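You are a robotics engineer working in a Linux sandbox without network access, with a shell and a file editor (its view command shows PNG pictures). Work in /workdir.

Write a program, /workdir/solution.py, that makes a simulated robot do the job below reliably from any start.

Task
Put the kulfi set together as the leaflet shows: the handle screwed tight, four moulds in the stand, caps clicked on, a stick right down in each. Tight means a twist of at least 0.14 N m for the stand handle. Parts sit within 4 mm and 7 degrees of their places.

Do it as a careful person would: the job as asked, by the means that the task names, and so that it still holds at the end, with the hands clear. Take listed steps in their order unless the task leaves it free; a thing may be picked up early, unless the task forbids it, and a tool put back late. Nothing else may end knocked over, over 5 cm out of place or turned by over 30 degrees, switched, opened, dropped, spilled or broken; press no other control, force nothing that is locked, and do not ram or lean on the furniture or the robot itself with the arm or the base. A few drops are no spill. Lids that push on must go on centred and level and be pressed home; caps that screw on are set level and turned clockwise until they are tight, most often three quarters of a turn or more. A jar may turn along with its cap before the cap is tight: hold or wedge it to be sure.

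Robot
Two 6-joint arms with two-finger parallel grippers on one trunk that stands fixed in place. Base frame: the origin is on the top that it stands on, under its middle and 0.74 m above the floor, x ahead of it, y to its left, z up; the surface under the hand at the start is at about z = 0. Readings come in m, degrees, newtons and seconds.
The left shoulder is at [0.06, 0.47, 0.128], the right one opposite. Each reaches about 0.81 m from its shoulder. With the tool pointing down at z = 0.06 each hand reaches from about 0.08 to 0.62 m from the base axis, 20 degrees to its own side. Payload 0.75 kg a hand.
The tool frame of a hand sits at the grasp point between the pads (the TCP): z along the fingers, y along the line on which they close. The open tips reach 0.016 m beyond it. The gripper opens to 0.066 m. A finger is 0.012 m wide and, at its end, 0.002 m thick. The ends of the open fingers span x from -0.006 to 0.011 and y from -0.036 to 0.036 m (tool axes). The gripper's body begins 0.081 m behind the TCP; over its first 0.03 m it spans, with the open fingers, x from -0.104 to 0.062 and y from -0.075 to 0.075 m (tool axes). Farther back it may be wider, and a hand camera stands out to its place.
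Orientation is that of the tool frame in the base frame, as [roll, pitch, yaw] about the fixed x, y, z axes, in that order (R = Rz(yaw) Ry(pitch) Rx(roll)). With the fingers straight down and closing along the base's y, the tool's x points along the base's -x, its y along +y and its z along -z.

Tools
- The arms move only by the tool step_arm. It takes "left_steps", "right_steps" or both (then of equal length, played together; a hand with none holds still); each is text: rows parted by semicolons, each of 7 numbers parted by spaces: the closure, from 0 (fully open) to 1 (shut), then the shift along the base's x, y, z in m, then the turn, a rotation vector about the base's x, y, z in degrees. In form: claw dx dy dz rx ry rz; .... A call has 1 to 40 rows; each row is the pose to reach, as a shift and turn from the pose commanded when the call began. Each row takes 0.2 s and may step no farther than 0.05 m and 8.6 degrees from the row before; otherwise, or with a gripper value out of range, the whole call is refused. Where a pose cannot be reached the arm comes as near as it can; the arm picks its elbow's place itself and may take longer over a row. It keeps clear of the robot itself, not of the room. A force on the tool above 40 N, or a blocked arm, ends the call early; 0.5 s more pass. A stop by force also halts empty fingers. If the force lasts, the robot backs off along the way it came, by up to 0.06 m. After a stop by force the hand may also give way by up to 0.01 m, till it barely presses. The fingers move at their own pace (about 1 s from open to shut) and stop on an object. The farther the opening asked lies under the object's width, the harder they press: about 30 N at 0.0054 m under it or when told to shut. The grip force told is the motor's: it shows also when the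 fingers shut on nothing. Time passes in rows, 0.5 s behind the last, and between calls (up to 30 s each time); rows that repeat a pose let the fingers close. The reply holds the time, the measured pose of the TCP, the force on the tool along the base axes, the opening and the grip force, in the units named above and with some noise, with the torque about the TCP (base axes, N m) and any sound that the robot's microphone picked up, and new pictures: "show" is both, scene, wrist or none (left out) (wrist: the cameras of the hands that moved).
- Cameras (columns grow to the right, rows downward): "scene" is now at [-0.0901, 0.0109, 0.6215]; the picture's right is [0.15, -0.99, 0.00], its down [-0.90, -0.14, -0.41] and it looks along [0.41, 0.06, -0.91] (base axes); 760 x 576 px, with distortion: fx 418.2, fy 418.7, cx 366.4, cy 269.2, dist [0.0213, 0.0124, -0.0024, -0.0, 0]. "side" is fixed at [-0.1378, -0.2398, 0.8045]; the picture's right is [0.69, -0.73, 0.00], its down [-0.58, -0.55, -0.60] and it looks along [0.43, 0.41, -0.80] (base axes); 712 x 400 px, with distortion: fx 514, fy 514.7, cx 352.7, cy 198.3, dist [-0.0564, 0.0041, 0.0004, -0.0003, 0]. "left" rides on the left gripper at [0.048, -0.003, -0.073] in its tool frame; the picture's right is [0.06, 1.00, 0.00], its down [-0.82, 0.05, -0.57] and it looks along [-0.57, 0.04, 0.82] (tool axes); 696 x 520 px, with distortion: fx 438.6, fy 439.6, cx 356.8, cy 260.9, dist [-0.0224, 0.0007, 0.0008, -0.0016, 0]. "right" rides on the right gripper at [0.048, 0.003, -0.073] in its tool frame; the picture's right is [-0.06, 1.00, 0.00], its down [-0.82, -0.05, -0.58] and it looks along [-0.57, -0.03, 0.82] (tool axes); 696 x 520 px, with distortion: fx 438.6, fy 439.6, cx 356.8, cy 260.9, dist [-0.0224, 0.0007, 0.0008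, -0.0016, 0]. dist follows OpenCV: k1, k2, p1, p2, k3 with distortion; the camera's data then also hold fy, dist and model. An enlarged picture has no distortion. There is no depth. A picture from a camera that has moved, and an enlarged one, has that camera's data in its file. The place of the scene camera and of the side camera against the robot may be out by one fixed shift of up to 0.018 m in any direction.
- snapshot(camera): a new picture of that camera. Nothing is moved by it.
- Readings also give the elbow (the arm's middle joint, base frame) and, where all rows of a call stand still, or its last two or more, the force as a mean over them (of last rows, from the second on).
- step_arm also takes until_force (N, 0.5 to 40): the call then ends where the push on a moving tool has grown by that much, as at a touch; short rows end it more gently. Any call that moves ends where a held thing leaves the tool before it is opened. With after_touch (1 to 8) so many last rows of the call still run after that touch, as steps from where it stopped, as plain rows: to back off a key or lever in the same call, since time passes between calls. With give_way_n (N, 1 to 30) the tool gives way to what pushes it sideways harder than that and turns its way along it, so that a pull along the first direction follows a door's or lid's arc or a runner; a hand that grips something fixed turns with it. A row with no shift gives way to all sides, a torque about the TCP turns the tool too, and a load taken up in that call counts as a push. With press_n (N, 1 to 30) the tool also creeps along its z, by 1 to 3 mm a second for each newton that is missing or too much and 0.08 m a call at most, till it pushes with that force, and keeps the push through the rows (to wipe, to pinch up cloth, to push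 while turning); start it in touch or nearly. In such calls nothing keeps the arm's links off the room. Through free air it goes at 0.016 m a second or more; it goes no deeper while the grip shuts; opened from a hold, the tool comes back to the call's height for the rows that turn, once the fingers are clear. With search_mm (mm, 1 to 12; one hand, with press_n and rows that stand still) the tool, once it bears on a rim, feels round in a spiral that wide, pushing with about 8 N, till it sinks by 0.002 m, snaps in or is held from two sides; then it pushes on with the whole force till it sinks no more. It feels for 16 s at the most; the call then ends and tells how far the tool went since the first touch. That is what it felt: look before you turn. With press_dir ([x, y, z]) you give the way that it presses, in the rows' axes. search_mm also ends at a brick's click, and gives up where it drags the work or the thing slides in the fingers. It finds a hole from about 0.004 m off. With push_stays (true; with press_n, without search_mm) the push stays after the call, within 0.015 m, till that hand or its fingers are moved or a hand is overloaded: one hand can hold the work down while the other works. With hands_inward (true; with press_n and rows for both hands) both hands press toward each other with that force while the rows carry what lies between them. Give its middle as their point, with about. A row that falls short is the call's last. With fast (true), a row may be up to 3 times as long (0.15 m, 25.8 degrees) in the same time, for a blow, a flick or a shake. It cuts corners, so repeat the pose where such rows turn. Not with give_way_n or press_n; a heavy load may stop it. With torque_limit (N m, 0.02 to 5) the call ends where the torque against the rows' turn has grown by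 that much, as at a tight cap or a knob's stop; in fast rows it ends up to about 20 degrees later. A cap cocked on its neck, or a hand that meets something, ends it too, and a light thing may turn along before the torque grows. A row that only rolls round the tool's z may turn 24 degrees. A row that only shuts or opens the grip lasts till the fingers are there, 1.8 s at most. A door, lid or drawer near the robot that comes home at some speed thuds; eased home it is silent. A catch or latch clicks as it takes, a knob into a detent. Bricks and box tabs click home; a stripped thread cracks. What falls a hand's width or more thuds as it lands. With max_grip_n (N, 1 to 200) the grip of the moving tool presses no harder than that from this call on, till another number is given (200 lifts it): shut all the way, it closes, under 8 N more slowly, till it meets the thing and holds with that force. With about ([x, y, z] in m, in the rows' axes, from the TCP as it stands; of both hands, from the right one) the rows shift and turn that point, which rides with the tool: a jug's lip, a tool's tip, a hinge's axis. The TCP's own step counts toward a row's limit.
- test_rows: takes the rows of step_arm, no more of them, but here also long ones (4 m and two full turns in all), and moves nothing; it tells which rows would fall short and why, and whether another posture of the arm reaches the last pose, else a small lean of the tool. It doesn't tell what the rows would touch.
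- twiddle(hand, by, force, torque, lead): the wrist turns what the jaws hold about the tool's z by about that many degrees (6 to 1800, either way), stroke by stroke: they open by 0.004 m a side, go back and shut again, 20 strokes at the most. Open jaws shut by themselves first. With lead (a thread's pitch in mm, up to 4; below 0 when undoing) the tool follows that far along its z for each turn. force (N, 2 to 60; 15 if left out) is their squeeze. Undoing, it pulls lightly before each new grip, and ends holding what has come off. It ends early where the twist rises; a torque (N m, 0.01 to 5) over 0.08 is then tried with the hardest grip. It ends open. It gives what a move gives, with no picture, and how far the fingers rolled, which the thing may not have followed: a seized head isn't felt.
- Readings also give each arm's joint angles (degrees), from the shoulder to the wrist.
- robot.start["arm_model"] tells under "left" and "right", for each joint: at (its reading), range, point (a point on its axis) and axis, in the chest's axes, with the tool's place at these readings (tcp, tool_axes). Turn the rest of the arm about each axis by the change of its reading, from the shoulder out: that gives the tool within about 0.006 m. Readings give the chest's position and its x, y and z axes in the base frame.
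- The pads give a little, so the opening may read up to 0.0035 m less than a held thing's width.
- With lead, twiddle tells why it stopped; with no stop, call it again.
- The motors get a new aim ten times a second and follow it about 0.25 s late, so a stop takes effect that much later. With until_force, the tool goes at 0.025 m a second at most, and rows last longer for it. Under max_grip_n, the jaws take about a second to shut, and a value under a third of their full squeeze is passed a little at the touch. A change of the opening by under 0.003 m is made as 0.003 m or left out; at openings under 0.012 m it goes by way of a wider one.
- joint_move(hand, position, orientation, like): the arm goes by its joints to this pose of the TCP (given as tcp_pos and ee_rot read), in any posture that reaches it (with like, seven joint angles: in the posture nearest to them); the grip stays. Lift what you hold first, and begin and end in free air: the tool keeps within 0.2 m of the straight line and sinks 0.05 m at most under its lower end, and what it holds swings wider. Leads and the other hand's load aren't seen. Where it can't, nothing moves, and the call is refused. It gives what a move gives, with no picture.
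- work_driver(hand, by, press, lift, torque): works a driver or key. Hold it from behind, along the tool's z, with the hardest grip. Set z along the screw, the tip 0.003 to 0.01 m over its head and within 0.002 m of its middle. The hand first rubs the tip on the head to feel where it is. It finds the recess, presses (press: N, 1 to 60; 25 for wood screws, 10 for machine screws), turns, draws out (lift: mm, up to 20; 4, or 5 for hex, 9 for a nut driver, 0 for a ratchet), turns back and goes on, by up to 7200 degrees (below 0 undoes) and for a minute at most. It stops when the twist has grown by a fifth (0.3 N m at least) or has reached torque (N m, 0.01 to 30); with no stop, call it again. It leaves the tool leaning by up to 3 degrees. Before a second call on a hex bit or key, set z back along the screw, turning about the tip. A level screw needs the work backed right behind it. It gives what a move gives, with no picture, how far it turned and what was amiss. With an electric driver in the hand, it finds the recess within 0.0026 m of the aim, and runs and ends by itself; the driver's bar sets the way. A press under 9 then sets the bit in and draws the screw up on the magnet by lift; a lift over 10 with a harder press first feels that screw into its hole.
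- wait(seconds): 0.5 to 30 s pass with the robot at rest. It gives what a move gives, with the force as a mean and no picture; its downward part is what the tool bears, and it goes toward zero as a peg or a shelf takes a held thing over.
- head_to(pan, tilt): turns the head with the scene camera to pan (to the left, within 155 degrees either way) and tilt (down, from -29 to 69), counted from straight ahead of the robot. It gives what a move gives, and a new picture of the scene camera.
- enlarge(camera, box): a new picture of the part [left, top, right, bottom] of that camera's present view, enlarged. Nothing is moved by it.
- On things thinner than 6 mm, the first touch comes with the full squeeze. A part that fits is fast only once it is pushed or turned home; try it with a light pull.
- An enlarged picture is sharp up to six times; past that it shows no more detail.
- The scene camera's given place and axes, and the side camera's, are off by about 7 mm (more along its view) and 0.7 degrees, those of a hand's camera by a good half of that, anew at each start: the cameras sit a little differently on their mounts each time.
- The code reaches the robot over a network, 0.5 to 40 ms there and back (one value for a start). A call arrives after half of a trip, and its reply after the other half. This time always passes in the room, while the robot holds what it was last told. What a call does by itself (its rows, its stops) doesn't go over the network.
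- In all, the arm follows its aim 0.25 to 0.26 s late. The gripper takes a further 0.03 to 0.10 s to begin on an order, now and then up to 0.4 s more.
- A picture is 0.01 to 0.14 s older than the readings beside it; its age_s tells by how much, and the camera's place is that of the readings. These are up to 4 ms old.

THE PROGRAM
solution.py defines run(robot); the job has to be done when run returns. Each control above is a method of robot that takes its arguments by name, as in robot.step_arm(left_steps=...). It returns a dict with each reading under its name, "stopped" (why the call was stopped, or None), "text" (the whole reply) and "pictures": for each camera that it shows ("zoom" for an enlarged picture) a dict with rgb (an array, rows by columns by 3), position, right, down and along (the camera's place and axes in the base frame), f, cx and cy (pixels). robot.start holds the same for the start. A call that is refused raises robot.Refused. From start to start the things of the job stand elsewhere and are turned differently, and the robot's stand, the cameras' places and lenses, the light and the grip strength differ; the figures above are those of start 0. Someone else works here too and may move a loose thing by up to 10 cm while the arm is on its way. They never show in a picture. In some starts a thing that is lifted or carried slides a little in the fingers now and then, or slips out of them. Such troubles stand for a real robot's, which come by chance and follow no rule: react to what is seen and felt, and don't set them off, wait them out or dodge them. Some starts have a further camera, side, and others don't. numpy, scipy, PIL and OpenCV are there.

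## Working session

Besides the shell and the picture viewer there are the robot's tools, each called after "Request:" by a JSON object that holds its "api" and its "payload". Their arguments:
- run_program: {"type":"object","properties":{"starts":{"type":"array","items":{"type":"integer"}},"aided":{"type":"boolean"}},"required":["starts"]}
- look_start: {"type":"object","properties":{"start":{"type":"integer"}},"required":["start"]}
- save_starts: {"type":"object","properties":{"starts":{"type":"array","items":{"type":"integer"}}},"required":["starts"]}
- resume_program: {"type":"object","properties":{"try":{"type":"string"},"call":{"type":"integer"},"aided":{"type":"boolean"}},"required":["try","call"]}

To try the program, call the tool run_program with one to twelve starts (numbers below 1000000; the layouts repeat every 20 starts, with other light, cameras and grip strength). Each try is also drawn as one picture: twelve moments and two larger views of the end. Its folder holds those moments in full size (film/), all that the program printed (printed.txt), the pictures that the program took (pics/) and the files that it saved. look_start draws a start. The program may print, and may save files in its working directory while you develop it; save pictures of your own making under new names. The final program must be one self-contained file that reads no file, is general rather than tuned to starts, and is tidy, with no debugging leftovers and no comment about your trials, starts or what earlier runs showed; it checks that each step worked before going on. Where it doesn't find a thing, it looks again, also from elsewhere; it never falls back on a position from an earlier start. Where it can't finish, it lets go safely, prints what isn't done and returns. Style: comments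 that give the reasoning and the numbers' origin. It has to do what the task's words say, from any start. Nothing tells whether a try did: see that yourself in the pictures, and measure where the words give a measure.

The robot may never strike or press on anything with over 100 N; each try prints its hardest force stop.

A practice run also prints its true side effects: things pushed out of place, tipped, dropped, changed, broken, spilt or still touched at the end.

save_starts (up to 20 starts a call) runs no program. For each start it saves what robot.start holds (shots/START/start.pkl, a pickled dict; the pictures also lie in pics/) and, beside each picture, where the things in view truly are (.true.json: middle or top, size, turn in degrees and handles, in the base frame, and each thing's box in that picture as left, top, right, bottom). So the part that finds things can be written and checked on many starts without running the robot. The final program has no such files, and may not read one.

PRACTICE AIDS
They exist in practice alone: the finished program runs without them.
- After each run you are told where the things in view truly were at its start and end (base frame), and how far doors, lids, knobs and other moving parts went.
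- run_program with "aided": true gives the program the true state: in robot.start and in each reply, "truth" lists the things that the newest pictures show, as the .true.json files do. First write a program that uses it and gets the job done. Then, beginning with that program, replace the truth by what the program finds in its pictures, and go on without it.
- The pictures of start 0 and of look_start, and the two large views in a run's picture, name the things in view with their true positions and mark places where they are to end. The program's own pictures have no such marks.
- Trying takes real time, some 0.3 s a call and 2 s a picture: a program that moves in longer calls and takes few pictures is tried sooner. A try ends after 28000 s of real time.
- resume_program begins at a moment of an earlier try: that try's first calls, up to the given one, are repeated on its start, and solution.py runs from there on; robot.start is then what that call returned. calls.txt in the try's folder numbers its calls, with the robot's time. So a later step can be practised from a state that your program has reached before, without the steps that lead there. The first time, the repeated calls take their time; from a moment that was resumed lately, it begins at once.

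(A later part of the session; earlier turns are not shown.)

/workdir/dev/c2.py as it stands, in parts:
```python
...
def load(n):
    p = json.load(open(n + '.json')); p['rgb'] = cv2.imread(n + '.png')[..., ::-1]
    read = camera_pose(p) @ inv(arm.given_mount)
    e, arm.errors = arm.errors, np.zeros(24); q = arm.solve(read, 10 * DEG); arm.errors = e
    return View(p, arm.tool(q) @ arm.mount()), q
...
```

```bash
cd /workdir && cat dev/harness.py dev/build.py dev/mock.py dev/b1.py dev/t1.py; cat solution.py
```

```text
# development harness: loads src/p*.py into this module, adds logging, overlays and checkpoints
import sys, os, glob, pickle, time, json, traceback
for _f in sorted(glob.glob('/workdir/src/p*.py')): exec(compile(open(_f).read(), _f, 'exec'), globals())
np.set_printoptions(suppress=True, linewidth=200, precision=4)
STATE = {'n': 0, 't': 0, 'k': 0, 'truth': {}, 'overlay': True}
LOG = open('log.txt', 'w') if 'runs' in os.getcwd() or os.environ.get('DEVLOG') else open(os.devnull, 'w')
def note(*a):
    print(f"[{STATE['n']} {STATE['t']:.0f}s]", *a, file=LOG, flush=True)
def ps(T):
    return f"({T[0,3]*1e3:.1f},{T[1,3]*1e3:.1f},{T[2,3]*1e3:.1f}) z({np.degrees(T[0,2]):.1f},{np.degrees(T[1,2]):.1f},{T[2,2]:.2f})"
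def gs(A, B):
    g = gap(A, B); return f"{(g[:3]*1e3).round(1)}mm {np.degrees(g[3:]).round(1)}deg"
class Rec:
    def __init__(s, robot): s.r = robot; s.start = robot.start; s.Refused = robot.Refused; s.calls = open('detail.txt', 'w'); s.all = open('all.pkl', 'wb')
    def __getattr__(s, name):
        def call(**k):
            r = getattr(s.r, name)(**k); STATE['n'] += 1; STATE['t'] = r.get('time_s', STATE['t'])
            if r.get('truth'): STATE['truth'] = r['truth']
            pickle.dump((name, k, {a: b for a, b in r.items() if a != 'pictures'}), s.all); s.all.flush()
            side = k.get('hand') or ('left' if 'left_steps' in k else 'right' if 'right_steps' in k else None)
            kk = {a: (b.count(';') + 1 if a.endswith('_steps') else b) for a, b in k.items()}
            extra = [l for l in r.get('text', '').split('\n') if l and not l.startswith(('left_', 'right_', 'time_s', 'chest', 'head pan')) and 'joints allow' not in l]
            print(STATE['n'], STATE['t'], name, kk, r.get('stopped') or '', *([r[side + x] for x in ('_tcp_pos', '_contact_force', '_ft_torque', '_gripper_width')] if side and 'left_tcp_pos' in r else []), extra if name not in ('snapshot', 'enlarge') else '', file=s.calls, flush=True)
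            return r
        return call
def draw(view, items, name=None, crop=True):
    im = np.clip(view.rgb, 0, 255).astype(np.uint8)[..., ::-1].copy(); im[view.masked > 0] //= 2
    for shape, T, colour in items:
        for u, v in view.outline(shape, T)[1]: cv2.circle(im, (int(u * 4), int(v * 4)), 3, colour, -1, cv2.LINE_AA, 2)
    if name: os.makedirs('ov', exist_ok=True); cv2.imwrite(f'ov/{name}.jpg', im)
    return im
_fit = fit
def fit(views, shape, T, trust, expected=None, others=(), **k):
    R, share = _fit(views, shape, T, trust, expected, others, **k)
    if STATE['overlay'] and max(v.size[0] for v in views) < 1000:
        kind = next((n for n, s in SHAPES.items() if s is shape), 'wires'); STATE['k'] += 1
        for i, v in enumerate(views): draw(v, [(shape, T if expected is None else expected, (255, 0, 0)), (shape, R, (0, 255, 0))], f"{STATE['n']:04d}_{STATE['k']:03d}{'abc'[i]}_{kind}_{int(share*100)}")
    return R, share
class _P(pickle.Pickler):
    def persistent_id(s, o):
        if isinstance(o, Rec): return 'robot'
        if isinstance(o, (Turned, Wires)): return next((n for n, v in globals().items() if v is o), None)
def checkpoint(job, name):
    with open(f'ck_{name}.pkl', 'wb') as f: _P(f).dump((job, STATE['n']))
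    note('checkpoint', name)
def restore(path, robot=None):
    class U(pickle.Unpickler):
        def persistent_load(s, pid): return robot if pid == 'robot' else globals()[pid]
    job, STATE['n'] = U(open(path, 'rb')).load()
    for a in job.arms:
        if not hasattr(a, 'command'): a.command = a.undrooped(a.joints()) + a.slack
    return job
def true_parts(things):
    out = []
    for t in things:
        kind = {'kulfi stand': 'stand', 'kulfi mould': 'mould', 'mould cap': 'cap', 'kulfi stick': 'stick', 'stand handle': 'handle'}.get(t['name'])
        if not kind: continue
        R = rot(t['yaw'] * DEG * Z) @ rot((-90 * DEG if t['tilt'] > 60 else 0) * X)
        out.append(Part(kind, pose(R, t['centre']) @ shift(-SHAPES[kind].middle)))
    return out

_pano = Head.panorama
def _panorama(self):
    v = _pano(self); n = STATE['n']
    cv2.imwrite(f'pano{n}.png', np.clip(v.rgb[..., ::-1], 0, 255).astype(np.uint8)); pickle.dump((v.f, v.c, v.T), open(f'pano{n}.pkl', 'wb'))
    return v
Head.panorama = _panorama
def compare(c):
    c.link.call('snapshot', camera='scene')
    out = []
    for t in true_parts(STATE['truth']):
        P = c.room.all(t.kind)
        d = min(([round(x * 1e3) for x in p.centre() - t.centre()] for p in P), key=np.linalg.norm) if P else None
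        out.append(f'{t.kind}{d}')
    note('vs truth', ' '.join(out), {k: len(c.room.all(k)) for k in COUNTS})

def extra(r): return [l for l in r.get('text', '').split('\n') if l and not l.startswith(('left_', 'right_', 'time_s', 'chest', 'head pan')) and 'joints allow' not in l]
def zoom(c, point, r, name):
    v = c.head_view(point, r); draw(v, [], f"{STATE['n']:04d}_{name}"); return v
import glob
def source(): return ''.join(open(f).read() for f in sorted(glob.glob('/workdir/src/p*.py')))
# kinematic stand-in for the simulator: no pictures, perception stubbed
import sys; sys.path.insert(0, '/workdir/dev')
import harness as H
from harness import *
class Mock:
    class Refused(Exception): pass
    def __init__(s, job):
        s.job = job; s.start = job.link.reading; s.r = {k: v for k, v in s.start.items() if k != 'pictures'}; s.t = 0
        s.cmd = {a.side: a.chain(a.joints() + a.slack - DROOP * a.weight_torques(a.joints()))[0] for a in job.arms}
    def reply(s, **k): s.r = dict(s.r, stopped=None, text='', time_s=s.t, **k); return s.r
    def step_arm(s, **k):
        out = {}
        for a in s.job.arms:
            if a.side + '_steps' not in k: continue
            rows = np.array([r.split() for r in k[a.side + '_steps'].split(';')], float); s.t += .5 + .2 * len(rows)
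            assert len(rows) <= 40
            P = [np.eye(4)] + [nudge(np.eye(4), r[1:] * np.repeat([1, DEG], 3)) for r in rows]
            for A, B in zip(P, P[1:]): g = gap(A, B); assert np.linalg.norm(g[:3]) <= .05 and (np.linalg.norm(g[3:]) <= 8.6 * DEG or np.linalg.norm(np.cross(g[3:], s.cmd[a.side][:3, 2])) < 1e-3), g
            s.cmd[a.side] = nudge(s.cmd[a.side], rows[-1, 1:] * np.repeat([1, DEG], 3))
            e, a.errors = a.errors, np.zeros(24); q = a.solve(s.cmd[a.side], 14 * DEG); a.errors = e
            assert q is not None
            q = q + DROOP * a.weight_torques(q); old = a.joints(); q = np.clip(old, q - STICTION, q + STICTION); T = a.chain(q)[0]
            w = OPEN * (1 - rows[-1, 0])
            if rows[-1, 0] > .99: w = s.width(a, a.tool(q))
            out.update({a.side + '_tcp_pos': T[:3, 3], a.side + '_ee_rot': Rotation.from_matrix(T[:3, :3]).as_euler('xyz', degrees=True), a.side + '_joint angles': np.insert(np.degrees(q), 2, 0), a.side + '_gripper_width': w})
        return s.reply(**out)
    def joint_move(s, hand, position, orientation, like):
        s.cmd[hand] = pose(Rotation.from_euler('xyz', orientation, degrees=True).as_matrix(), position); return s.reply()
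    def width(s, a, T):
        for p in s.job.room.parts:
            PT = p.arm.tool() @ p.in_hand if p.arm and p.arm is not a else T @ p.in_hand if p.arm else p.T
            x, y, z = place(inv(PT), place(T, PAD))
            if np.hypot(x, y) < .008 and 0 < z < p.shape.height and p.kind != 'stand':
                return {'cap': .0476, 'stick': .005, 'mould': .022 + .018 * min(z / .074, 1), 'handle': .0274 if z > .1 else .01}[p.kind] - .001
        return 0
    def __getattr__(s, name): return lambda **k: s.reply()
def stub():
    H.LOG = sys.stdout
    Hands.sight = lambda s, arm, part, *a, **k: True
    def inspect(s, arm): arm.held.T = arm.tool() @ arm.held.in_hand; return True
    Hands.inspect = inspect; Hands.head_view = lambda *a, **k: None; Cell.survey = lambda s: None
    H.zoom = H.draw = H.compare = H.checkpoint = lambda *a, **k: None
if __name__ == '__main__':
    stub(); os.chdir('/tmp')
    _restore = H.restore
    def restore(path, robot):
        job = _restore(path, robot); robot.r = Mock(job); parts = list(job.room.parts)
        Cell.survey = lambda s: setattr(s.room, 'parts', s.room.parts or parts)
        return job
    H.restore = restore
    import runpy
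    class Dummy: start = None; Refused = Mock.Refused
    runpy.run_path('/workdir/solution.py')['run'](Dummy())
from harness import *
STATE['overlay'] = False
def loadpano(path):
    f, c, T = pickle.load(open(f'/workdir/runs/{path}.pkl', 'rb'))[:3]
    return View({'rgb': cv2.imread(f'/workdir/runs/{path}.png')[..., ::-1], 'f': f[0], 'cx': c[0], 'cy': c[1]}, T)
from b1 import *
import harness
harness.LOG = sys.stdout
class R: start = pickle.load(open('/workdir/shots/0/start.pkl', 'rb'))
c = Cell(R()); v = loadpano(sys.argv[1])
class Hd:
    def panorama(s): return v
c.head = Hd(); t = time.time(); c.survey(); print(time.time() - t, [p.kind for p in c.room.parts])
import sys; sys.path.insert(0, '/workdir/dev')
import harness as H
from harness import *
def tr(c):
    c.link.call('snapshot', camera='scene')
    return [(t['centre'], t['yaw']) for t in STATE['truth'] if t['name'] in ('kulfi stand', 'stand handle')]
def run(robot):
    robot = Rec(robot); c = restore('/workdir/runs/016_start0/ck_down.pkl', robot)
    arm = c.left; way = arm.sign; handle = c.room.all('handle')[0]
    def turn(deg, F=0, step=8, truth=False, **opt):
        q = arm.joints(); T0 = arm.tool(); n = max(1, int(abs(deg) / step))
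        lead = arm.slack + arm.jacobian(q).T @ [0, 0, -F, 0, 0, 0] / STIFFNESS
        goals = [q + np.r_[np.zeros(5), way * deg * DEG * (i + 1) / n] for i in range(n)]
        r = arm.send(goals, [lead] * n, **opt)
        note('turn', round(deg), F, 'q5', np.degrees(arm.joints()[5]).round(1), 'cmd-q', np.degrees(arm.command - arm.undrooped(arm.joints())).round(2), r['left_ft_torque'], r['left_contact_force'], gs(T0, arm.tool())[:18], arm.opening(), r['stopped'], extra(r), tr(c) if truth else '')
        return r
    def regrip(z):
        arm.send([arm.joints()] * 2, [np.zeros(6)] * 2); arm.jaws(0.045); turn(-150 - way * np.degrees(arm.joints()[5]))
        view = arm.look(); trust = belief(10 * MM, 1 * MM, .5 * DEG, 10 * DEG)
        T, share = max((fit([view], STAND, T, trust, blurs=(6, 4, 3, 2, 1.5, 1)) for _, T in search(view, STAND, [c.stand.T @ spin(-a * DEG) for a in range(0, 90, 5)], 50)[:2]), key=lambda r: r[1])
        note('stand', share, ps(T), np.degrees(heading_of(T[:3, 0]))); c.stand.T = T
        T = shift(T[:3, 3] + (z + 111) * MM * Z) @ pose(swing(arm.tool()[:3, 2], -Z) @ arm.tool()[:3, :3])
        arm.glide(T); arm.settle(T); arm.jaws(0); arm.slack[:] = arm.slack
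    for stroke in range(3):
        regrip(55 - stroke * 0.5); y0 = tr(c)[0][1]; done = False
        for i in range(6):
            turn(50, 5 if i == 0 else 0, 8, True)
            if abs(wrap(STATE['truth'][0]['yaw'] - y0, 360)) > 30: done = True; break
        if done: break
    regrip(54); checkpoint(c, 'seated')
    for F in (0, 4, 4, 4, 4, 4, 4):
        for i in range(3): turn(10, F if i == 0 else 0, 2, i == 2)
```

```bash
cd /workdir && ls; ls tries* 2>/dev/null | head -50; ls shots | head -30; cat shots/0/pics/*scene.true.json | head -80
```

```text
dev
m.png
m0.png
m1.png
mont.py
pics
runs
shots
solution.py
src
src_v1
start0
0
1
10
11
12
13
14
15
16
17
18
19
2
3
4
5
6
7
8
9
{"time_s": 0.0, "things": [{"name": "kulfi stand", "centre": [0.313, 0.115, 0.032], "size": [0.152, 0.152, 0.063], "yaw": -74.0, "tilt": 0, "foot_top_z": [0.0, 0.063], "box": [302, 147, 388, 233]}, {"name": "kulfi mould", "centre": [0.246, 0.375, 0.03], "size": [0.04, 0.04, 0.088], "yaw": -90.0, "tilt": 90, "foot_top_z": [0.01, 0.05], "box": [169, 169, 205, 224]}, {"name": "kulfi stick", "centre": [0.215, -0.18, 0.072], "size": [0.005, 0.005, 0.135], "yaw": -90.0, "tilt": 0, "foot_top_z": [0.004, 0.139], "box": [516, 224, 546, 261]}, {"name": "kulfi mould", "centre": [0.246, 0.295, 0.03], "size": [0.04, 0.04, 0.088], "yaw": -90.0, "tilt": 90, "foot_top_z": [0.01, 0.05], "box": [217, 175, 251, 230]}, {"name": "kulfi stick", "centre": [0.259, -0.182, 0.072], "size": [0.005, 0.005, 0.135], "yaw": -90.0, "tilt": 1, "foot_top_z": [0.004, 0.139], "box": [516, 197, 547, 235]}, {"name": "kulfi mould", "centre": [0.374, 0.375, 0.03], "size": [0.04, 0.04, 0.088], "yaw": -90.0, "tilt": 90, "foot_top_z": [0.01, 0.05], "box": [193, 112, 226, 162]}, {"name": "kulfi stick", "centre": [0.303, -0.18, 0.072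], "size": [0.005, 0.005, 0.135], "yaw": -90.0, "tilt": 2, "foot_top_z": [0.004, 0.139], "box": [516, 172, 544, 211]}, {"name": "kulfi mould", "centre": [0.374, 0.295, 0.03], "size": [0.04, 0.04, 0.088], "yaw": -90.0, "tilt": 90, "foot_top_z": [0.01, 0.05], "box": [238, 117, 268, 168]}, {"name": "kulfi stick", "centre": [0.35, -0.18, 0.072], "size": [0.005, 0.005, 0.135], "yaw": -90.0, "tilt": 0, "foot_top_z": [0.004, 0.139], "box": [516, 145, 544, 189]}, {"name": "mould cap", "centre": [0.217, -0.045, 0.015], "size": [0.048, 0.048, 0.022], "yaw": -90.0, "tilt": 0, "foot_top_z": [0.004, 0.026], "box": [415, 238, 445, 267]}, {"name": "mould cap", "centre": [0.279, -0.1, 0.015], "size": [0.048, 0.048, 0.022], "yaw": -90.0, "tilt": 0, "foot_top_z": [0.004, 0.026], "box": [451, 210, 480, 239]}, {"name": "mould cap", "centre": [0.341, -0.045, 0.015], "size": [0.048, 0.048, 0.022], "yaw": -90.0, "tilt": 0, "foot_top_z": [0.004, 0.026], "box": [423, 177, 451, 204]}, {"name": "mould cap", "centre": [0.403, -0.1, 0.015], "size": [0.048, 0.048, 0.022], "yaw": -90.0, "tilt": 0, "foot_top_z": [0.004, 0.026], "box": [456, 153, 483, 179]}, {"name": "stand handle", "centre": [0.408, -0.18, 0.065], "size": [0.028, 0.028, 0.121], "yaw": -90.0, "tilt": 0, "foot_top_z": [0.004, 0.125], "box": [508, 116, 547, 175]}, {"name": "cap tray", "centre": [0.31, -0.115, 0.018], "size": [0.23, 0.27, 0.036], "yaw": -90.0, "tilt": 0, "foot_top_z": [0.0, 0.036], "box": [400, 141, 545, 292]}, {"name": "mould tray", "centre": [0.31, 0.335, 0.013], "size": [0.19, 0.27, 0.026], "yaw": -90.0, "tilt": 0, "foot_top_z": [0.0, 0.026], "box": [145, 113, 291, 252]}]}
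```

View /workdir/start0/pics/000_scene.png

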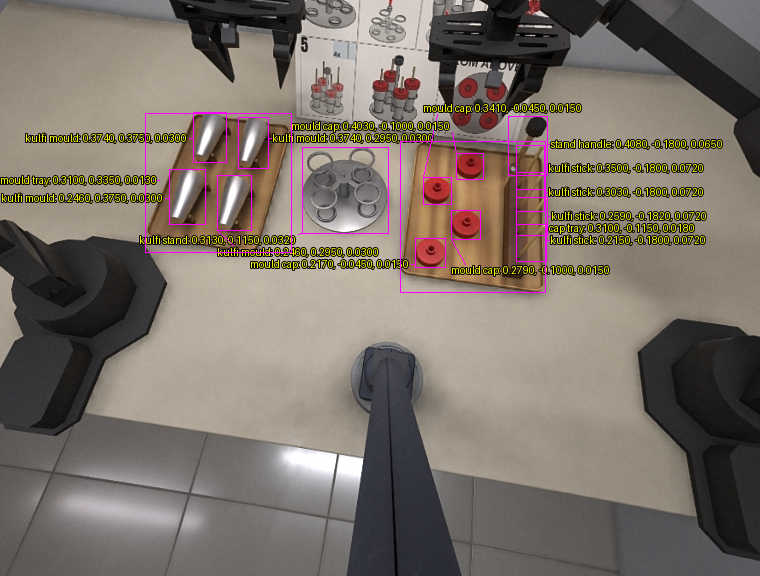

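```bash
cd /workdir && python3 -c "
import json,glob
for i in range(20):
    th={}
    for f in glob.glob(f'shots/{i}/pics/*.true.json'):
        for t in json.load(open(f))['things']: th.setdefault(t['name'],set()).add((tuple(t['centre'][:2]),t['yaw']))
    print(i,*[(k,list(th[k])[0]) for k in ('kulfi stand','cap tray','mould tray','stand handle')], {k:len(v) for k,v in th.items() if k in ('kulfi mould','mould cap','kulfi stick')}, [k for k in th if k not in ('kulfi stand','cap tray','mould tray','stand handle','kulfi mould','mould cap','kulfi stick')])
"; ls runs; ls runs/017_start0 runs/013_start0
```

```text
0 ('kulfi stand', ((0.313, 0.115), -74.0)) ('cap tray', ((0.31, -0.115), -90.0)) ('mould tray', ((0.31, 0.335), -90.0)) ('stand handle', ((0.408, -0.18), -90.0)) {'kulfi mould': 4, 'kulfi stick': 4, 'mould cap': 4} []
002_start0
003_start0
004_start0
005_start33
005_start48
005_start8
006_start0
007_start0
007_start9
008_start0
009_start0
010_start0
011_start0
012_start0
013_start0
014_start0
015_start0
016_start0
017_start0
runs/013_start0:
calls.txt
ck_caps.pkl
detail.txt
film
film.png
log.txt
ov
pics
printed.txt
solution.py

runs/017_start0:
all.pkl
calls.txt
ck_seated.pkl
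detail.txt
film
film.png
log.txt
ov
pics
printed.txt
solution.pyTraceback (most recent call last):
  File "<string>", line 7, in <module>
    print(i,*[(k,list(th[k])[0]) for k in ('kulfi stand','cap tray','mould tray','stand handle')], {k:len(v) for k,v in th.items() if k in ('kulfi mould','mould cap','kulfi stick')}, [k for k in th if k not in ('kulfi stand','cap tray','mould tray','stand handle','kulfi mould','mould cap','kulfi stick')])
                      ~~^^^
KeyError: 'mould tray'
```

```bash
cd /workdir && for d in runs/013_start0 runs/014_start0 runs/012_start0; do echo == $d; ls $d | head -30; cat $d/solution.py 2>/dev/null | head -80; done
```

```text
== runs/013_start0
calls.txt
ck_caps.pkl
detail.txt
film
film.png
log.txt
ov
pics
printed.txt
solution.py
import sys; sys.path.insert(0, '/workdir/dev')
import harness as H
from harness import *
def zoom(c, point, r, name):
    v = c.head_view(point, r); draw(v, [], f"{STATE['n']:04d}_{name}"); return v
def extra(r): return [l for l in r.get('text', '').split('\n') if l and not l.startswith(('left_', 'right_', 'time_s', 'chest', 'head pan'))]
def best(c, arm, part, grips, goal, drop, spare):
    out = []
    for g in grips:
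        a = c.stance(arm, part, g)[0]; b = c.berth(arm, inv(g.T), goal, drop, g.opening, spare + [part])[0]
        out.append((a + b, g)); note('grip', np.degrees(angle_between(g.T[:3, 2], -Z)).round(), a, b)
    return min(out, key=lambda o: o[0])[1]
def run(robot):
    robot = Rec(robot); c = restore('/workdir/runs/012_start0/ck_moulds.pkl', robot)
    arm = c.right
    moulds = [m for m in c.room.all('mould') if m.seat is not None]
    caps = c.room.all('cap')[:2]
    for mould, cap in zip(moulds, caps):
        goal = mould.T @ shift(77 * MM * Z)
        g = best(c, arm, cap, [Grip(9.5, t, 47.6) for t in (20, 30, 40, 50)], goal, 0.03, [])
        c.take(arm, cap, g); c.inspect(arm)
        cost, T = c.berth(arm, cap.in_hand, goal, 0.03, g.opening); note('berth', cost, ps(T))
        c.go(arm, arm.reach(lifted(T, 0.04))); c.inspect(arm); c.sight(arm, mould); zoom(c, goal[:3, 3], .07, 'hover')
        goal = mould.T @ shift(77 * MM * Z); T = shift(goal[:3, 3] - (T @ cap.in_hand)[:3, 3]) @ T
        foot = cap.in_hand[:3, 3]
        arm.glide(lifted(T, 0.018)); arm.settle(lifted(T, 0.016), foot); c.inspect(arm); c.sight(arm, mould); zoom(c, goal[:3, 3], .05, 'near')
        for h in (12, 9, 6, 3):
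            r = arm.glide(lifted(T, h * MM), .01); note('down', h, gs(T, arm.tool()), arm.force(), extra(r))
        zoom(c, goal[:3, 3], .05, 'low')
        q = arm.reach(T); lead0 = arm.slack.copy(); J = arm.jacobian(q)
        for F in (0, 4, 8, 12, 16, 20, 24, 28):
            r = arm.send([q] * 3, [lead0 + J.T @ [0, 0, -F, 0, 0, 0] / STIFFNESS] * 3)
            note(F, r['stopped'], r.get('right_mean force'), gs(T, arm.tool()), extra(r), arm.opening())
            if 'click' in r['text'] or r['stopped']: break
        zoom(c, goal[:3, 3], .05, 'pressed'); c.inspect(arm)
        arm.send([arm.joints()] * 2, [np.zeros(6)] * 2)
        c.let_go(arm, g.opening); cap.T = goal.copy(); c.sight(arm, cap); c.sight(arm, mould); cap.seat = inv(c.stand.T) @ cap.T
    compare(c); checkpoint(c, 'caps')
    for cap, stick in zip(caps, c.room.all('stick')):
        goal = shift(cap.T[:3, 3] * (1, 1, 0) + 5 * MM * Z)
        g = best(c, arm, stick, [Grip(120, t, 5) for t in (30, 45, 60, 75)], goal, 0.11, [])
        c.take(arm, stick, g); c.inspect(arm)
        cost, T = c.berth(arm, stick.in_hand, goal, 0.11, g.opening); note('berth', cost, ps(T))
        c.go(arm, arm.reach(lifted(T, 0.11))); c.inspect(arm); zoom(c, cap.centre() + 0.05 * Z, .09, 'shover'); zoom(c, cap.centre() + 0.02 * Z, .04, 'shover2')
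        foot = stick.in_hand[:3, 3]
        T = min((goal @ spin(a) @ inv(stick.in_hand) for a in np.arange(0, 360, 1) * DEG), key=lambda A: np.linalg.norm(gap(A, T)[3:]))
        arm.glide(lifted(T, 0.103)); arm.settle(lifted(T, 0.102), foot); zoom(c, cap.centre() + 0.02 * Z, .04, 'snear')
        for h in (92, 84, 60, 30, 10, 2):
            r = arm.glide(lifted(T, h * MM), .02); note('down', h, gs(T, arm.tool()), arm.force(), extra(r))
        zoom(c, cap.centre() + 0.02 * Z, .06, 'slow'); c.inspect(arm)
        c.let_go(arm, g.opening); stick.T = goal.copy(); stick.seat = inv(c.stand.T) @ goal; c.sight(arm, stick)
    c.park(arm); zoom(c, c.stand.centre() + 0.04 * Z, .1, 'done'); compare(c)
    checkpoint(c, 'sticks')
== runs/014_start0
calls.txt
ck_onstud.pkl
detail.txt
film
film.png
log.txt
ov
pano68.pkl
pano68.png
pics
printed.txt
solution.py
import sys; sys.path.insert(0, '/workdir/dev')
import harness as H
from harness import *
def zoom(c, point, r, name):
    v = c.head_view(point, r); draw(v, [], f"{STATE['n']:04d}_{name}"); return v
def extra(r): return [l for l in r.get('text', '').split('\n') if l and not l.startswith(('left_', 'right_', 'time_s', 'chest', 'head pan')) and 'joints allow' not in l]
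def tr(c):
    c.link.call('snapshot', camera='scene')
    note('TRUTH', [t for t in STATE['truth'] if t['name'] in ('kulfi stand', 'stand handle')])
def run(robot):
    robot = Rec(robot); c = restore('/workdir/runs/007_start0/ck_cal.pkl', robot); c.__class__ = Hands
    c.room.parts = []; c.survey(); compare(c)
    handle = c.room.all('handle')[0]; arm = c.right
    g = Grip(111, 15, 27.4)
    c.take(arm, handle, g); c.inspect(arm)
    goal = shift([0.19, 0.04, 0])
    cost, T = c.berth(arm, handle.in_hand, goal, 0.03, g.opening); note('berth', cost, ps(T))
    c.go(arm, arm.reach(lifted(T, 0.03))); c.inspect(arm)
    arm.glide(lifted(T, 0.006)); arm.glide(lifted(T, -0.001), 0.01); note('down', gs(T, arm.tool()), arm.force())
    c.let_go(arm, g.opening); handle.T = on_table(handle.T); c.sight(arm, handle); c.park(arm); tr(c)
    arm = c.left; g = Grip(111, 0, 27.4, np.zeros(3))
    c.take(arm, handle, g); c.inspect(arm); note('in hand', ps(handle.in_hand))
    goal = c.stand.T @ shift(54 * MM * Z)
    cost, T = c.berth(arm, handle.in_hand, goal, 0.03, g.opening); note('berth', cost, ps(T))
    c.go(arm, arm.reach(lifted(T, 0.025))); c.inspect(arm); c.sight(arm, c.stand); zoom(c, goal[:3, 3] + .01 * Z, .04, 'hover')
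    goal = c.stand.T @ shift(54 * MM * Z)
    T = min((goal @ spin(a) @ inv(handle.in_hand) for a in np.arange(0, 360, 1) * DEG), key=lambda A: np.linalg.norm(gap(A, T)[3:]))
    foot = handle.in_hand[:3, 3]
    arm.glide(lifted(T, 0.014), .02); arm.settle(lifted(T, 0.013), foot, .6 * MM); c.inspect(arm); c.sight(arm, c.stand); zoom(c, goal[:3, 3] + .01 * Z, .04, 'near')
    note('rel', ps(inv(c.stand.T) @ handle.T))
    for h in (9, 5, 0):
        r = arm.glide(lifted(T, h * MM), .01); note('down', h, gs(T, arm.tool()), arm.force(), extra(r))
    c.inspect(arm); zoom(c, goal[:3, 3] + .01 * Z, .04, 'low'); note('rel', ps(inv(c.stand.T) @ handle.T)); tr(c)
    checkpoint(c, 'onstud')
    for i in range(3):
        r = c.link.call('twiddle', hand='left', by=360, force=15, torque=0.2, lead=1.0)
        note('twiddle', r['stopped'], extra(r), gs(T, arm.tool()), arm.opening(), arm.force()); zoom(c, goal[:3, 3] + .01 * Z, .04, 'tw'); tr(c)
== runs/012_start0
calls.txt
ck_moulds.pkl
detail.txt
film
film.png
log.txt
ov
pano68.pkl
pano68.png
pics
printed.txt
solution.py
import sys; sys.path.insert(0, '/workdir/dev')
import harness as H
from harness import *
def zoom(c, point, r, name):
    v = c.head_view(point, r); draw(v, [], f"{STATE['n']:04d}_{name}"); return v
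def run(robot):
    robot = Rec(robot); c = restore('/workdir/runs/007_start0/ck_cal.pkl', robot); c.__class__ = Hands
    c.room.parts = []; c.survey(); compare(c)
    # stiffness: press on the table
    arm = c.left; arm.jaws(0)
    T = pose(hand_axes(-0.7, 40 * DEG), [0.19, 0.06, 0.03]); c.go(arm, arm.reach(T)); T = lifted(T, -0.016); arm.glide(T, .02)
    q = arm.joints(); lead0 = arm.slack.copy(); J = arm.jacobian(q)
    for F in (0, 5, 10, 15, 20, 25, 30, 20, 10, 0):
        lead = lead0 + J.T @ [0, 0, -F, 0, 0, 0] / STIFFNESS
        r = arm.send([q] * 4, [lead] * 4)
        note(F, r['stopped'], r.get('left_mean force'), r['left_contact_force'], r['left_ft_torque'], 'e', np.degrees(arm.slack).round(2), 'tau', (J.T @ np.r_[r['left_contact_force'], r['left_ft_torque']]).round(2), gs(T, arm.tool()))
    arm.glide(lifted(T, .04))
    seats = [c.stand.T @ shift([x * MM, y * MM, 4 * MM]) for x, y in RINGS]
    seats.sort(key=lambda S: S[1, 3])
    for mould, seat in zip(c.room.all('mould'), seats[:2]):
        g = Grip(62, 60, 37)
        c.take(arm, mould, g); c.inspect(arm)
        cost, T = c.berth(arm, mould.in_hand, seat, 0.065, g.opening); note('berth', cost, ps(T))
        c.go(arm, arm.reach(lifted(T, 0.065))); c.inspect(arm); zoom(c, seat[:3, 3] + 0.07 * Z, .07, 'hover')
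        foot = mould.in_hand[:3, 3]
        arm.settle(lifted(T, 0.06), foot, 1.5 * MM); arm.glide(lifted(T, 0.012)); arm.settle(lifted(T, 0.012), foot); arm.glide(lifted(T, 0.002), .02)
        note('before release', gs(T, arm.tool())); zoom(c, seat[:3, 3] + 0.05 * Z, .07, 'low')
        c.let_go(arm, g.opening); mould.T = seat.copy(); c.sight(arm, mould); mould.seat = inv(c.stand.T) @ seat
    c.park(arm); zoom(c, c.stand.centre(), .1, 'done'); compare(c)
    checkpoint(c, 'moulds')
```

```bash
cd /workdir && python3 -c "
import json,glob
for i in range(20):
    th={}
    for f in glob.glob(f'shots/{i}/pics/*.true.json'):
        for t in json.load(open(f))['things']: th.setdefault(t['name'],set()).add((tuple(t['centre'][:2]),t['yaw']))
    print(i,*[(k[:5],list(th.get(k,[None]))[0]) for k in ('kulfi stand','cap tray','mould tray','stand handle')], [len(th.get(k,[])) for k in ('kulfi mould','mould cap','kulfi stick')], [k for k in th if k not in ('kulfi stand','cap tray','mould tray','stand handle','kulfi mould','mould cap','kulfi stick')])
"; cat runs/013_start0/log.txt | cut -c1-220 | head -90
```

```text
0 ('kulfi', ((0.313, 0.115), -74.0)) ('cap t', ((0.31, -0.115), -90.0)) ('mould', ((0.31, 0.335), -90.0)) ('stand', ((0.408, -0.18), -90.0)) [4, 4, 4] []
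1 ('kulfi', ((0.315, 0.189), -89.0)) ('cap t', ((0.306, -0.064), -89.0)) ('mould', None) ('stand', ((0.405, -0.128), -89.0)) [4, 4, 4] ['kulfi leaflet']
2 ('kulfi', ((0.355, -0.046), -87.0)) ('cap t', ((0.36, -0.265), -90.0)) ('mould', ((0.36, 0.185), -90.0)) ('stand', ((0.458, -0.33), -90.0)) [4, 4, 4] []
3 ('kulfi', ((0.301, 0.069), -103.0)) ('cap t', ((0.31, -0.165), -90.0)) ('mould', ((0.31, 0.285), -90.0)) ('stand', ((0.408, -0.23), -90.0)) [4, 4, 4] []
4 ('kulfi', ((0.311, 0.062), -169.0)) ('cap t', ((0.31, -0.165), -90.0)) ('mould', ((0.31, 0.285), -90.0)) ('stand', ((0.408, -0.23), -90.0)) [4, 4, 4] []
5 ('kulfi', ((0.358, 0.186), -89.0)) ('cap t', ((0.36, -0.065), -90.0)) ('mould', ((0.36, 0.385), -90.0)) ('stand', ((0.458, -0.13), -90.0)) [4, 4, 4] []
6 ('kulfi', ((0.32, 0.051), -96.0)) ('cap t', ((0.31, -0.165), -90.0)) ('mould', ((0.31, 0.285), -90.0)) ('stand', ((0.408, -0.23), -90.0)) [4, 4, 4] []
7 ('kulfi', ((0.366, 0.058), -99.0)) ('cap t', ((0.36, -0.165), -90.0)) ('mould', ((0.36, 0.285), -90.0)) ('stand', ((0.458, -0.23), -90.0)) [4, 4, 4] []
8 ('kulfi', ((0.26, 0.037), -90.0)) ('cap t', ((0.248, -0.218), -86.0)) ('mould', None) ('stand', ((0.351, -0.275), -86.0)) [4, 4, 4] ['kulfi leaflet']
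9 ('kulfi', ((0.364, 0.1), -88.0)) ('cap t', ((0.36, -0.115), -90.0)) ('mould', ((0.352, 0.322), -102.0)) ('stand', ((0.458, -0.18), -90.0)) [4, 4, 4] []
10 ('kulfi', ((0.308, 0.046), -87.0)) ('cap t', ((0.31, -0.165), -90.0)) ('mould', None) ('stand', ((0.408, -0.23), -90.0)) [4, 4, 4] ['kulfi leaflet']
11 ('kulfi', ((0.36, -0.056), -90.0)) ('cap t', ((0.36, -0.265), -90.0)) ('mould', ((0.352, 0.171), -95.0)) ('stand', ((0.458, -0.33), -90.0)) [4, 4, 4] []
12 ('kulfi', ((0.353, 0.133), -87.0)) ('cap t', ((0.36, -0.115), -90.0)) ('mould', ((0.36, 0.335), -90.0)) ('stand', ((0.458, -0.18), -90.0)) [4, 4, 4] []
13 ('kulfi', ((0.251, 0.028), -80.0)) ('cap t', ((0.258, -0.22), -86.0)) ('mould', None) ('stand', ((0.359, -0.279), -86.0)) [4, 4, 4] ['kulfi leaflet']
14 ('kulfi', ((0.316, 0.169), -89.0)) ('cap t', ((0.31, -0.065), -90.0)) ('mould', ((0.31, 0.385), -90.0)) ('stand', ((0.408, -0.13), -90.0)) [4, 4, 4] []
15 ('kulfi', ((0.3, 0.064), -77.0)) ('cap t', ((0.31, -0.165), -90.0)) ('mould', ((0.31, 0.285), -90.0)) ('stand', ((0.408, -0.23), -90.0)) [4, 4, 4] []
16 ('kulfi', ((0.366, 0.19), -93.0)) ('cap t', ((0.36, -0.065), -90.0)) ('mould', ((0.36, 0.385), -90.0)) ('stand', ((0.458, -0.13), -90.0)) [4, 4, 4] []
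17 ('kulfi', ((0.366, 0.089), -94.0)) ('cap t', ((0.361, -0.163), -86.0)) ('mould', ((0.36, 0.285), -90.0)) ('stand', ((0.463, -0.222), -86.0)) [4, 4, 4] []
18 ('kulfi', ((0.351, 0.016), -95.0)) ('cap t', ((0.36, -0.215), -90.0)) ('mould', ((0.36, 0.235), -90.0)) ('stand', ((0.458, -0.28), -90.0)) [4, 4, 4] []
19 ('kulfi', ((0.303, 0.073), -94.0)) ('cap t', ((0.31, -0.165), -90.0)) ('mould', ((0.31, 0.285), -90.0)) ('stand', ((0.408, -0.23), -90.0)) [4, 4, 4] []
[136 0s] grip 20.0 1.9477934999423174 0.8582543738475437
[136 0s] grip 30.0 2.032898242549498 0.7768648649643477
[136 0s] grip 40.0 2.2970005070031494 0.7717340067523222
[136 0s] grip 50.0 2.6562412829723225 0.8285008381985424
[139 269s] sight cap 0.77 [ 0.4 -1.7 -0.6]mm [-0.1  0.2 -0. ]deg
[142 274s] before grip [ 0.2  0.6 -0.4]mm [-0.2  0.3  0.1]deg
[143 275s] gripped 0.0461 [-0.   1.4 -0.8]mm [0.  0.1 0.2]deg
[145 277s] in hand cap 0.77 [-0.1 -0.   0.3]mm [-0.1  0.3  0. ]deg 0.0461
[145 277s] berth 0.8629791543739289 (285.9,71.2,99.0) z(6.4,18.9,-0.94)
[147 281s] in hand cap 0.79 [ 0.2  0.  -0.2]mm [ 0.  -0.1 -0. ]deg 0.0461
[148 281s] sight mould 0.8 [ 0.8 -1.1  0.5]mm [-0.6 -0.5  0. ]deg
[157 289s] in hand cap 0.78 [-0.  0.  0.]mm [-0.  -0.1 -0. ]deg 0.0461
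[158 289s] sight mould 0.8 [0.2 0.1 0.1]mm [-0.1 -0.2  0. ]deg
[160 290s] down 12 [ 0.6  0.2 14.1]mm [ 0.2 -0.1 -0. ]deg [1.8 4.6 2.4] ["right joints allow a turn about the tool's z of: [170.0, -170.0]"]
[161 292s] down 9 [ 0.5  0.1 10.6]mm [ 0.3 -0.1 -0. ]deg [1.4 1.5 2.7] ["right joints allow a turn about the tool's z of: [170.0, -170.0]"]
[162 293s] down 6 [ 0.9 -1.3  6.9]mm [-0.2 -0.2 -0.1]deg [ 0.3 -2.4  1.3] ["right joints allow a turn about the tool's z of: [170.0, -170.0]"]
[163 294s] down 3 [ 0.1 -0.2  3.2]mm [ 0.   0.1 -0.1]deg [3.4 6.5 5.9] ["right joints allow a turn about the tool's z of: [170.0, -170.0]"]
[165 296s] 0 None [3.16, 4.96, 6.7] [0.3 0.3 3.1]mm [ 0.2  0.  -0.1]deg ["right joints allow a turn about the tool's z of: [170.0, -170.0]"] 0.0461
[166 297s] 4 None [0.85, 1.04, 8.75] [0.6 0.7 2.6]mm [ 0.4 -0.2  0. ]deg ["right joints allow a turn about the tool's z of: [170.0, -170.0]"] 0.0461
[167 298s] 8 None [0.69, 0.47, 11.07] [0.6 0.4 2.5]mm [ 0.2 -0.2  0.1]deg ["right joints allow a turn about the tool's z of: [170.0, -170.0]"] 0.0461
[168 299s] 12 None [0.3, -0.94, 14.29] [ 0.3 -0.8  2.1]mm [-0.1 -0.1  0.1]deg ["right joints allow a turn about the tool's z of: [170.0, -170.0]"] 0.0461
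[169 300s] 16 None [-1.49, -2.68, 17.12] [-0.3 -1.   1. ]mm [-0.3  0.1  0. ]deg ["right joints allow a turn about the tool's z of: [170.0, -170.0]"] 0.046
[170 301s] 20 None [2.65, 6.46, 19.73] [-0.2 -1.  -2.6]mm [-0.4  0.2  0. ]deg ["right joints allow a turn about the tool's z of: [170.0, -170.0]", 'heard: snap'] 0.0452
[171 302s] 24 None [-1.67, -4.07, 20.29] [-0.2 -1.2 -2.6]mm [-0.5  0.2  0.1]deg ["right joints allow a turn about the tool's z of: [170.0, -170.0]"] 0.0452
[172 304s] 28 None [-1.57, -3.74, 23.07] [-0.3 -1.1 -2.7]mm [-0.6 -0.1  0.2]deg ["right joints allow a turn about the tool's z of: [170.0, -170.0]"] 0.0452
[174 304s] in hand cap 0.78 [-2.  -0.  -3.7]mm [ 0.8 -1.  -0.3]deg 0.0452
[178 308s] sight cap 0.77 [0.1 1.3 1.4]mm [ 0.4 -0.4 -0. ]deg
[179 308s] sight mould 0.78 [-0.4 -1.2 -0. ]mm [-0.1 -0.1  0. ]deg
[179 308s] grip 20.0 1.8473719477675161 2.9738441651975447
[179 308s] grip 30.0 1.9320569486598531 1.1432790665890407
[179 308s] grip 40.0 2.108819868452725 1.0320754262279517
[179 308s] grip 50.0 2.902899445068121 1.2274129938716731
[182 315s] sight cap 0.74 [ 1.5 -0.6 -0.8]mm [0.3 0.6 0. ]deg
[185 320s] before grip [ 0.7  0.1 -0.3]mm [ 0.2 -0.   0. ]deg
[186 322s] gripped 0.0459 [ 1.5 -0.6 -0.1]mm [ 0.1 -0.3  0.1]deg
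[188 323s] in hand cap 0.78 [-1.1 -0.2  0.4]mm [-0.  -0.2  0. ]deg 0.0459
[188 323s] berth 1.1493960634991498 (354.9,91.7,100.5) z(19.6,21.2,-0.86)
[190 327s] in hand cap 0.79 [0.2 0.  0. ]mm [ 0.   0.1 -0. ]deg 0.046
[191 327s] sight mould 0.76 [-0.5 -0.2 -0. ]mm [-0.6  0.4  0. ]deg
[205 339s] in hand cap 0.79 [ 0.1  0.  -0.1]mm [-0.1  0.1  0. ]deg 0.0459
[206 339s] sight mould 0.76 [0.4 0.8 0.2]mm [ 0.2  0.  -0. ]deg
[208 341s] down 12 [ 0.1  0.7 15.6]mm [0.2 0.1 0. ]deg [ 4.8 10.3  1.6] ["right joints allow a turn about the tool's z of: [150.0, -200.0]"]
[209 343s] down 9 [ 0.5 -1.7  5.6]mm [-0.3  0.  -0.3]deg [ 0.8 -0.2  3.2] ["right joints allow a turn about the tool's z of: [150.0, -200.0]"]
[210 344s] down 6 [0.6 0.1 4.9]mm [ 0.  -0.1 -0.1]deg [ -5.  -10.2  -1.3] ["right joints allow a turn about the tool's z of: [150.0, -200.0]"]
[211 345s] down 3 [ 0.4 -0.   3. ]mm [ 0.  -0.   0.1]deg [-0.9 -1.8  1.6] ["right joints allow a turn about the tool's z of: [150.0, -200.0]"]
[213 346s] 0 None [0.49, 0.64, 3.7] [0.5 0.4 2.9]mm [ 0.1 -0.1  0.1]deg ["right joints allow a turn about the tool's z of: [150.0, -200.0]"] 0.0459
[214 347s] 4 None [2.05, 2.69, 8.7] [0.8 0.9 2.7]mm [ 0.3 -0.3  0.2]deg ["right joints allow a turn about the tool's z of: [150.0, -200.0]"] 0.0459
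[215 348s] 8 None [-1.69, -5.8, 9.36] [0.2 0.2 2.4]mm [-0.2 -0.2  0.2]deg ["right joints allow a turn about the tool's z of: [150.0, -200.0]"] 0.0459
[216 349s] 12 None [3.63, 6.77, 15.56] [0.2 0.3 2.3]mm [-0.2 -0.2  0.2]deg ["right joints allow a turn about the tool's z of: [150.0, -200.0]"] 0.0459
[217 350s] 16 None [4.77, 8.42, 18.59] [-0.  -0.1  2.2]mm [-0.2 -0.2  0.2]deg ["right joints allow a turn about the tool's z of: [150.0, -200.0]"] 0.0459
[218 352s] 20 None [2.3, 4.55, 20.32] [-0.6 -1.3 -0.1]mm [-0.6  0.   0.1]deg ["right joints allow a turn about the tool's z of: [150.0, -200.0]", 'heard: snap'] 0.0454
[219 353s] 24 None [2.56, 5.17, 24.37] [-0.6 -1.3 -0.2]mm [-0.5  0.   0.2]deg ["right joints allow a turn about the tool's z of: [150.0, -200.0]"] 0.0454
[220 354s] 28 None [4.11, 7.8, 28.13] [-0.6 -1.4 -0.3]mm [-0.6  0.   0.2]deg ["right joints allow a turn about the tool's z of: [150.0, -200.0]"] 0.0454
[222 354s] in hand cap 0.8 [-1.  -0.1 -1. ]mm [-0.1 -1.3  0.1]deg 0.0454
[226 359s] sight cap 0.73 [ 0.6 -0.8  1.4]mm [ 0.4 -0.4 -0. ]deg
[227 359s] sight mould 0.65 [-2.7 -2.2 -0. ]mm [ 0.4  0.8 -0.1]deg
[228 359s] vs truth stand[-2, 1, -1] mould[-4, 1, -1] stick[0, -11, -7] mould[-5, 1, 0] stick[-1, -12, -6] mould[-4, 2, -1] stick[-2, -8, -4] mould[-3, -2, 0] stick[0, -6, -3] cap[-3, 1, 0] cap[-2, 2, 1] cap[-7, -4, 0] c
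[228 359s] checkpoint caps
[228 359s] grip 30.0 0.17759521057577263 0.5907574856015463
[228 359s] grip 45.0 0.26824586866387606 0.47848383547441203
[228 359s] grip 60.0 0.45973413211459707 0.4394713954328722
[228 359s] grip 75.0 0.8506666594468797 0.4950156247335551
[231 365s] sight stick 0.46 [-1.  15.6 -0.2]mm [0.8 0.  0.2]deg
```

View /workdir/runs/012_start0/pano68.png

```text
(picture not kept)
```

```bash
cd /workdir && cat mont.py; ls shots/1/pics; python3 mont.py m.png 5 400 $(for i in $(seq 0 19); do ls shots/$i/pics/*scene.png; done)
```

```text
import sys, cv2, numpy as np
# usage: mont.py out cols cellw files...
out, cols, w = sys.argv[1], int(sys.argv[2]), int(sys.argv[3])
ims = [cv2.imread(f) for f in sys.argv[4:]]
ims = [cv2.resize(i, (w, int(i.shape[0]*w/i.shape[1])), interpolation=cv2.INTER_AREA) for i in ims]
h = max(i.shape[0] for i in ims)
ims = [np.vstack([i, np.zeros((h-i.shape[0], w, 3), np.uint8)]) for i in ims]
for i, f in zip(ims, sys.argv[4:]):
    cv2.putText(i, f.split('/')[-1][:-4], (4, 14), cv2.FONT_HERSHEY_SIMPLEX, 0.45, (0, 255, 255), 1)
while len(ims) % cols: ims.append(np.zeros((h, w, 3), np.uint8))
cv2.imwrite(out, np.vstack([np.hstack(ims[r:r+cols]) for r in range(0, len(ims), cols)]))
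000_left.json
000_left.png
000_left.true.json
000_right.json
000_right.png
000_right.true.json
000_scene.json
000_scene.png
000_scene.true.json
000_side.json
000_side.png
000_side.true.json
```

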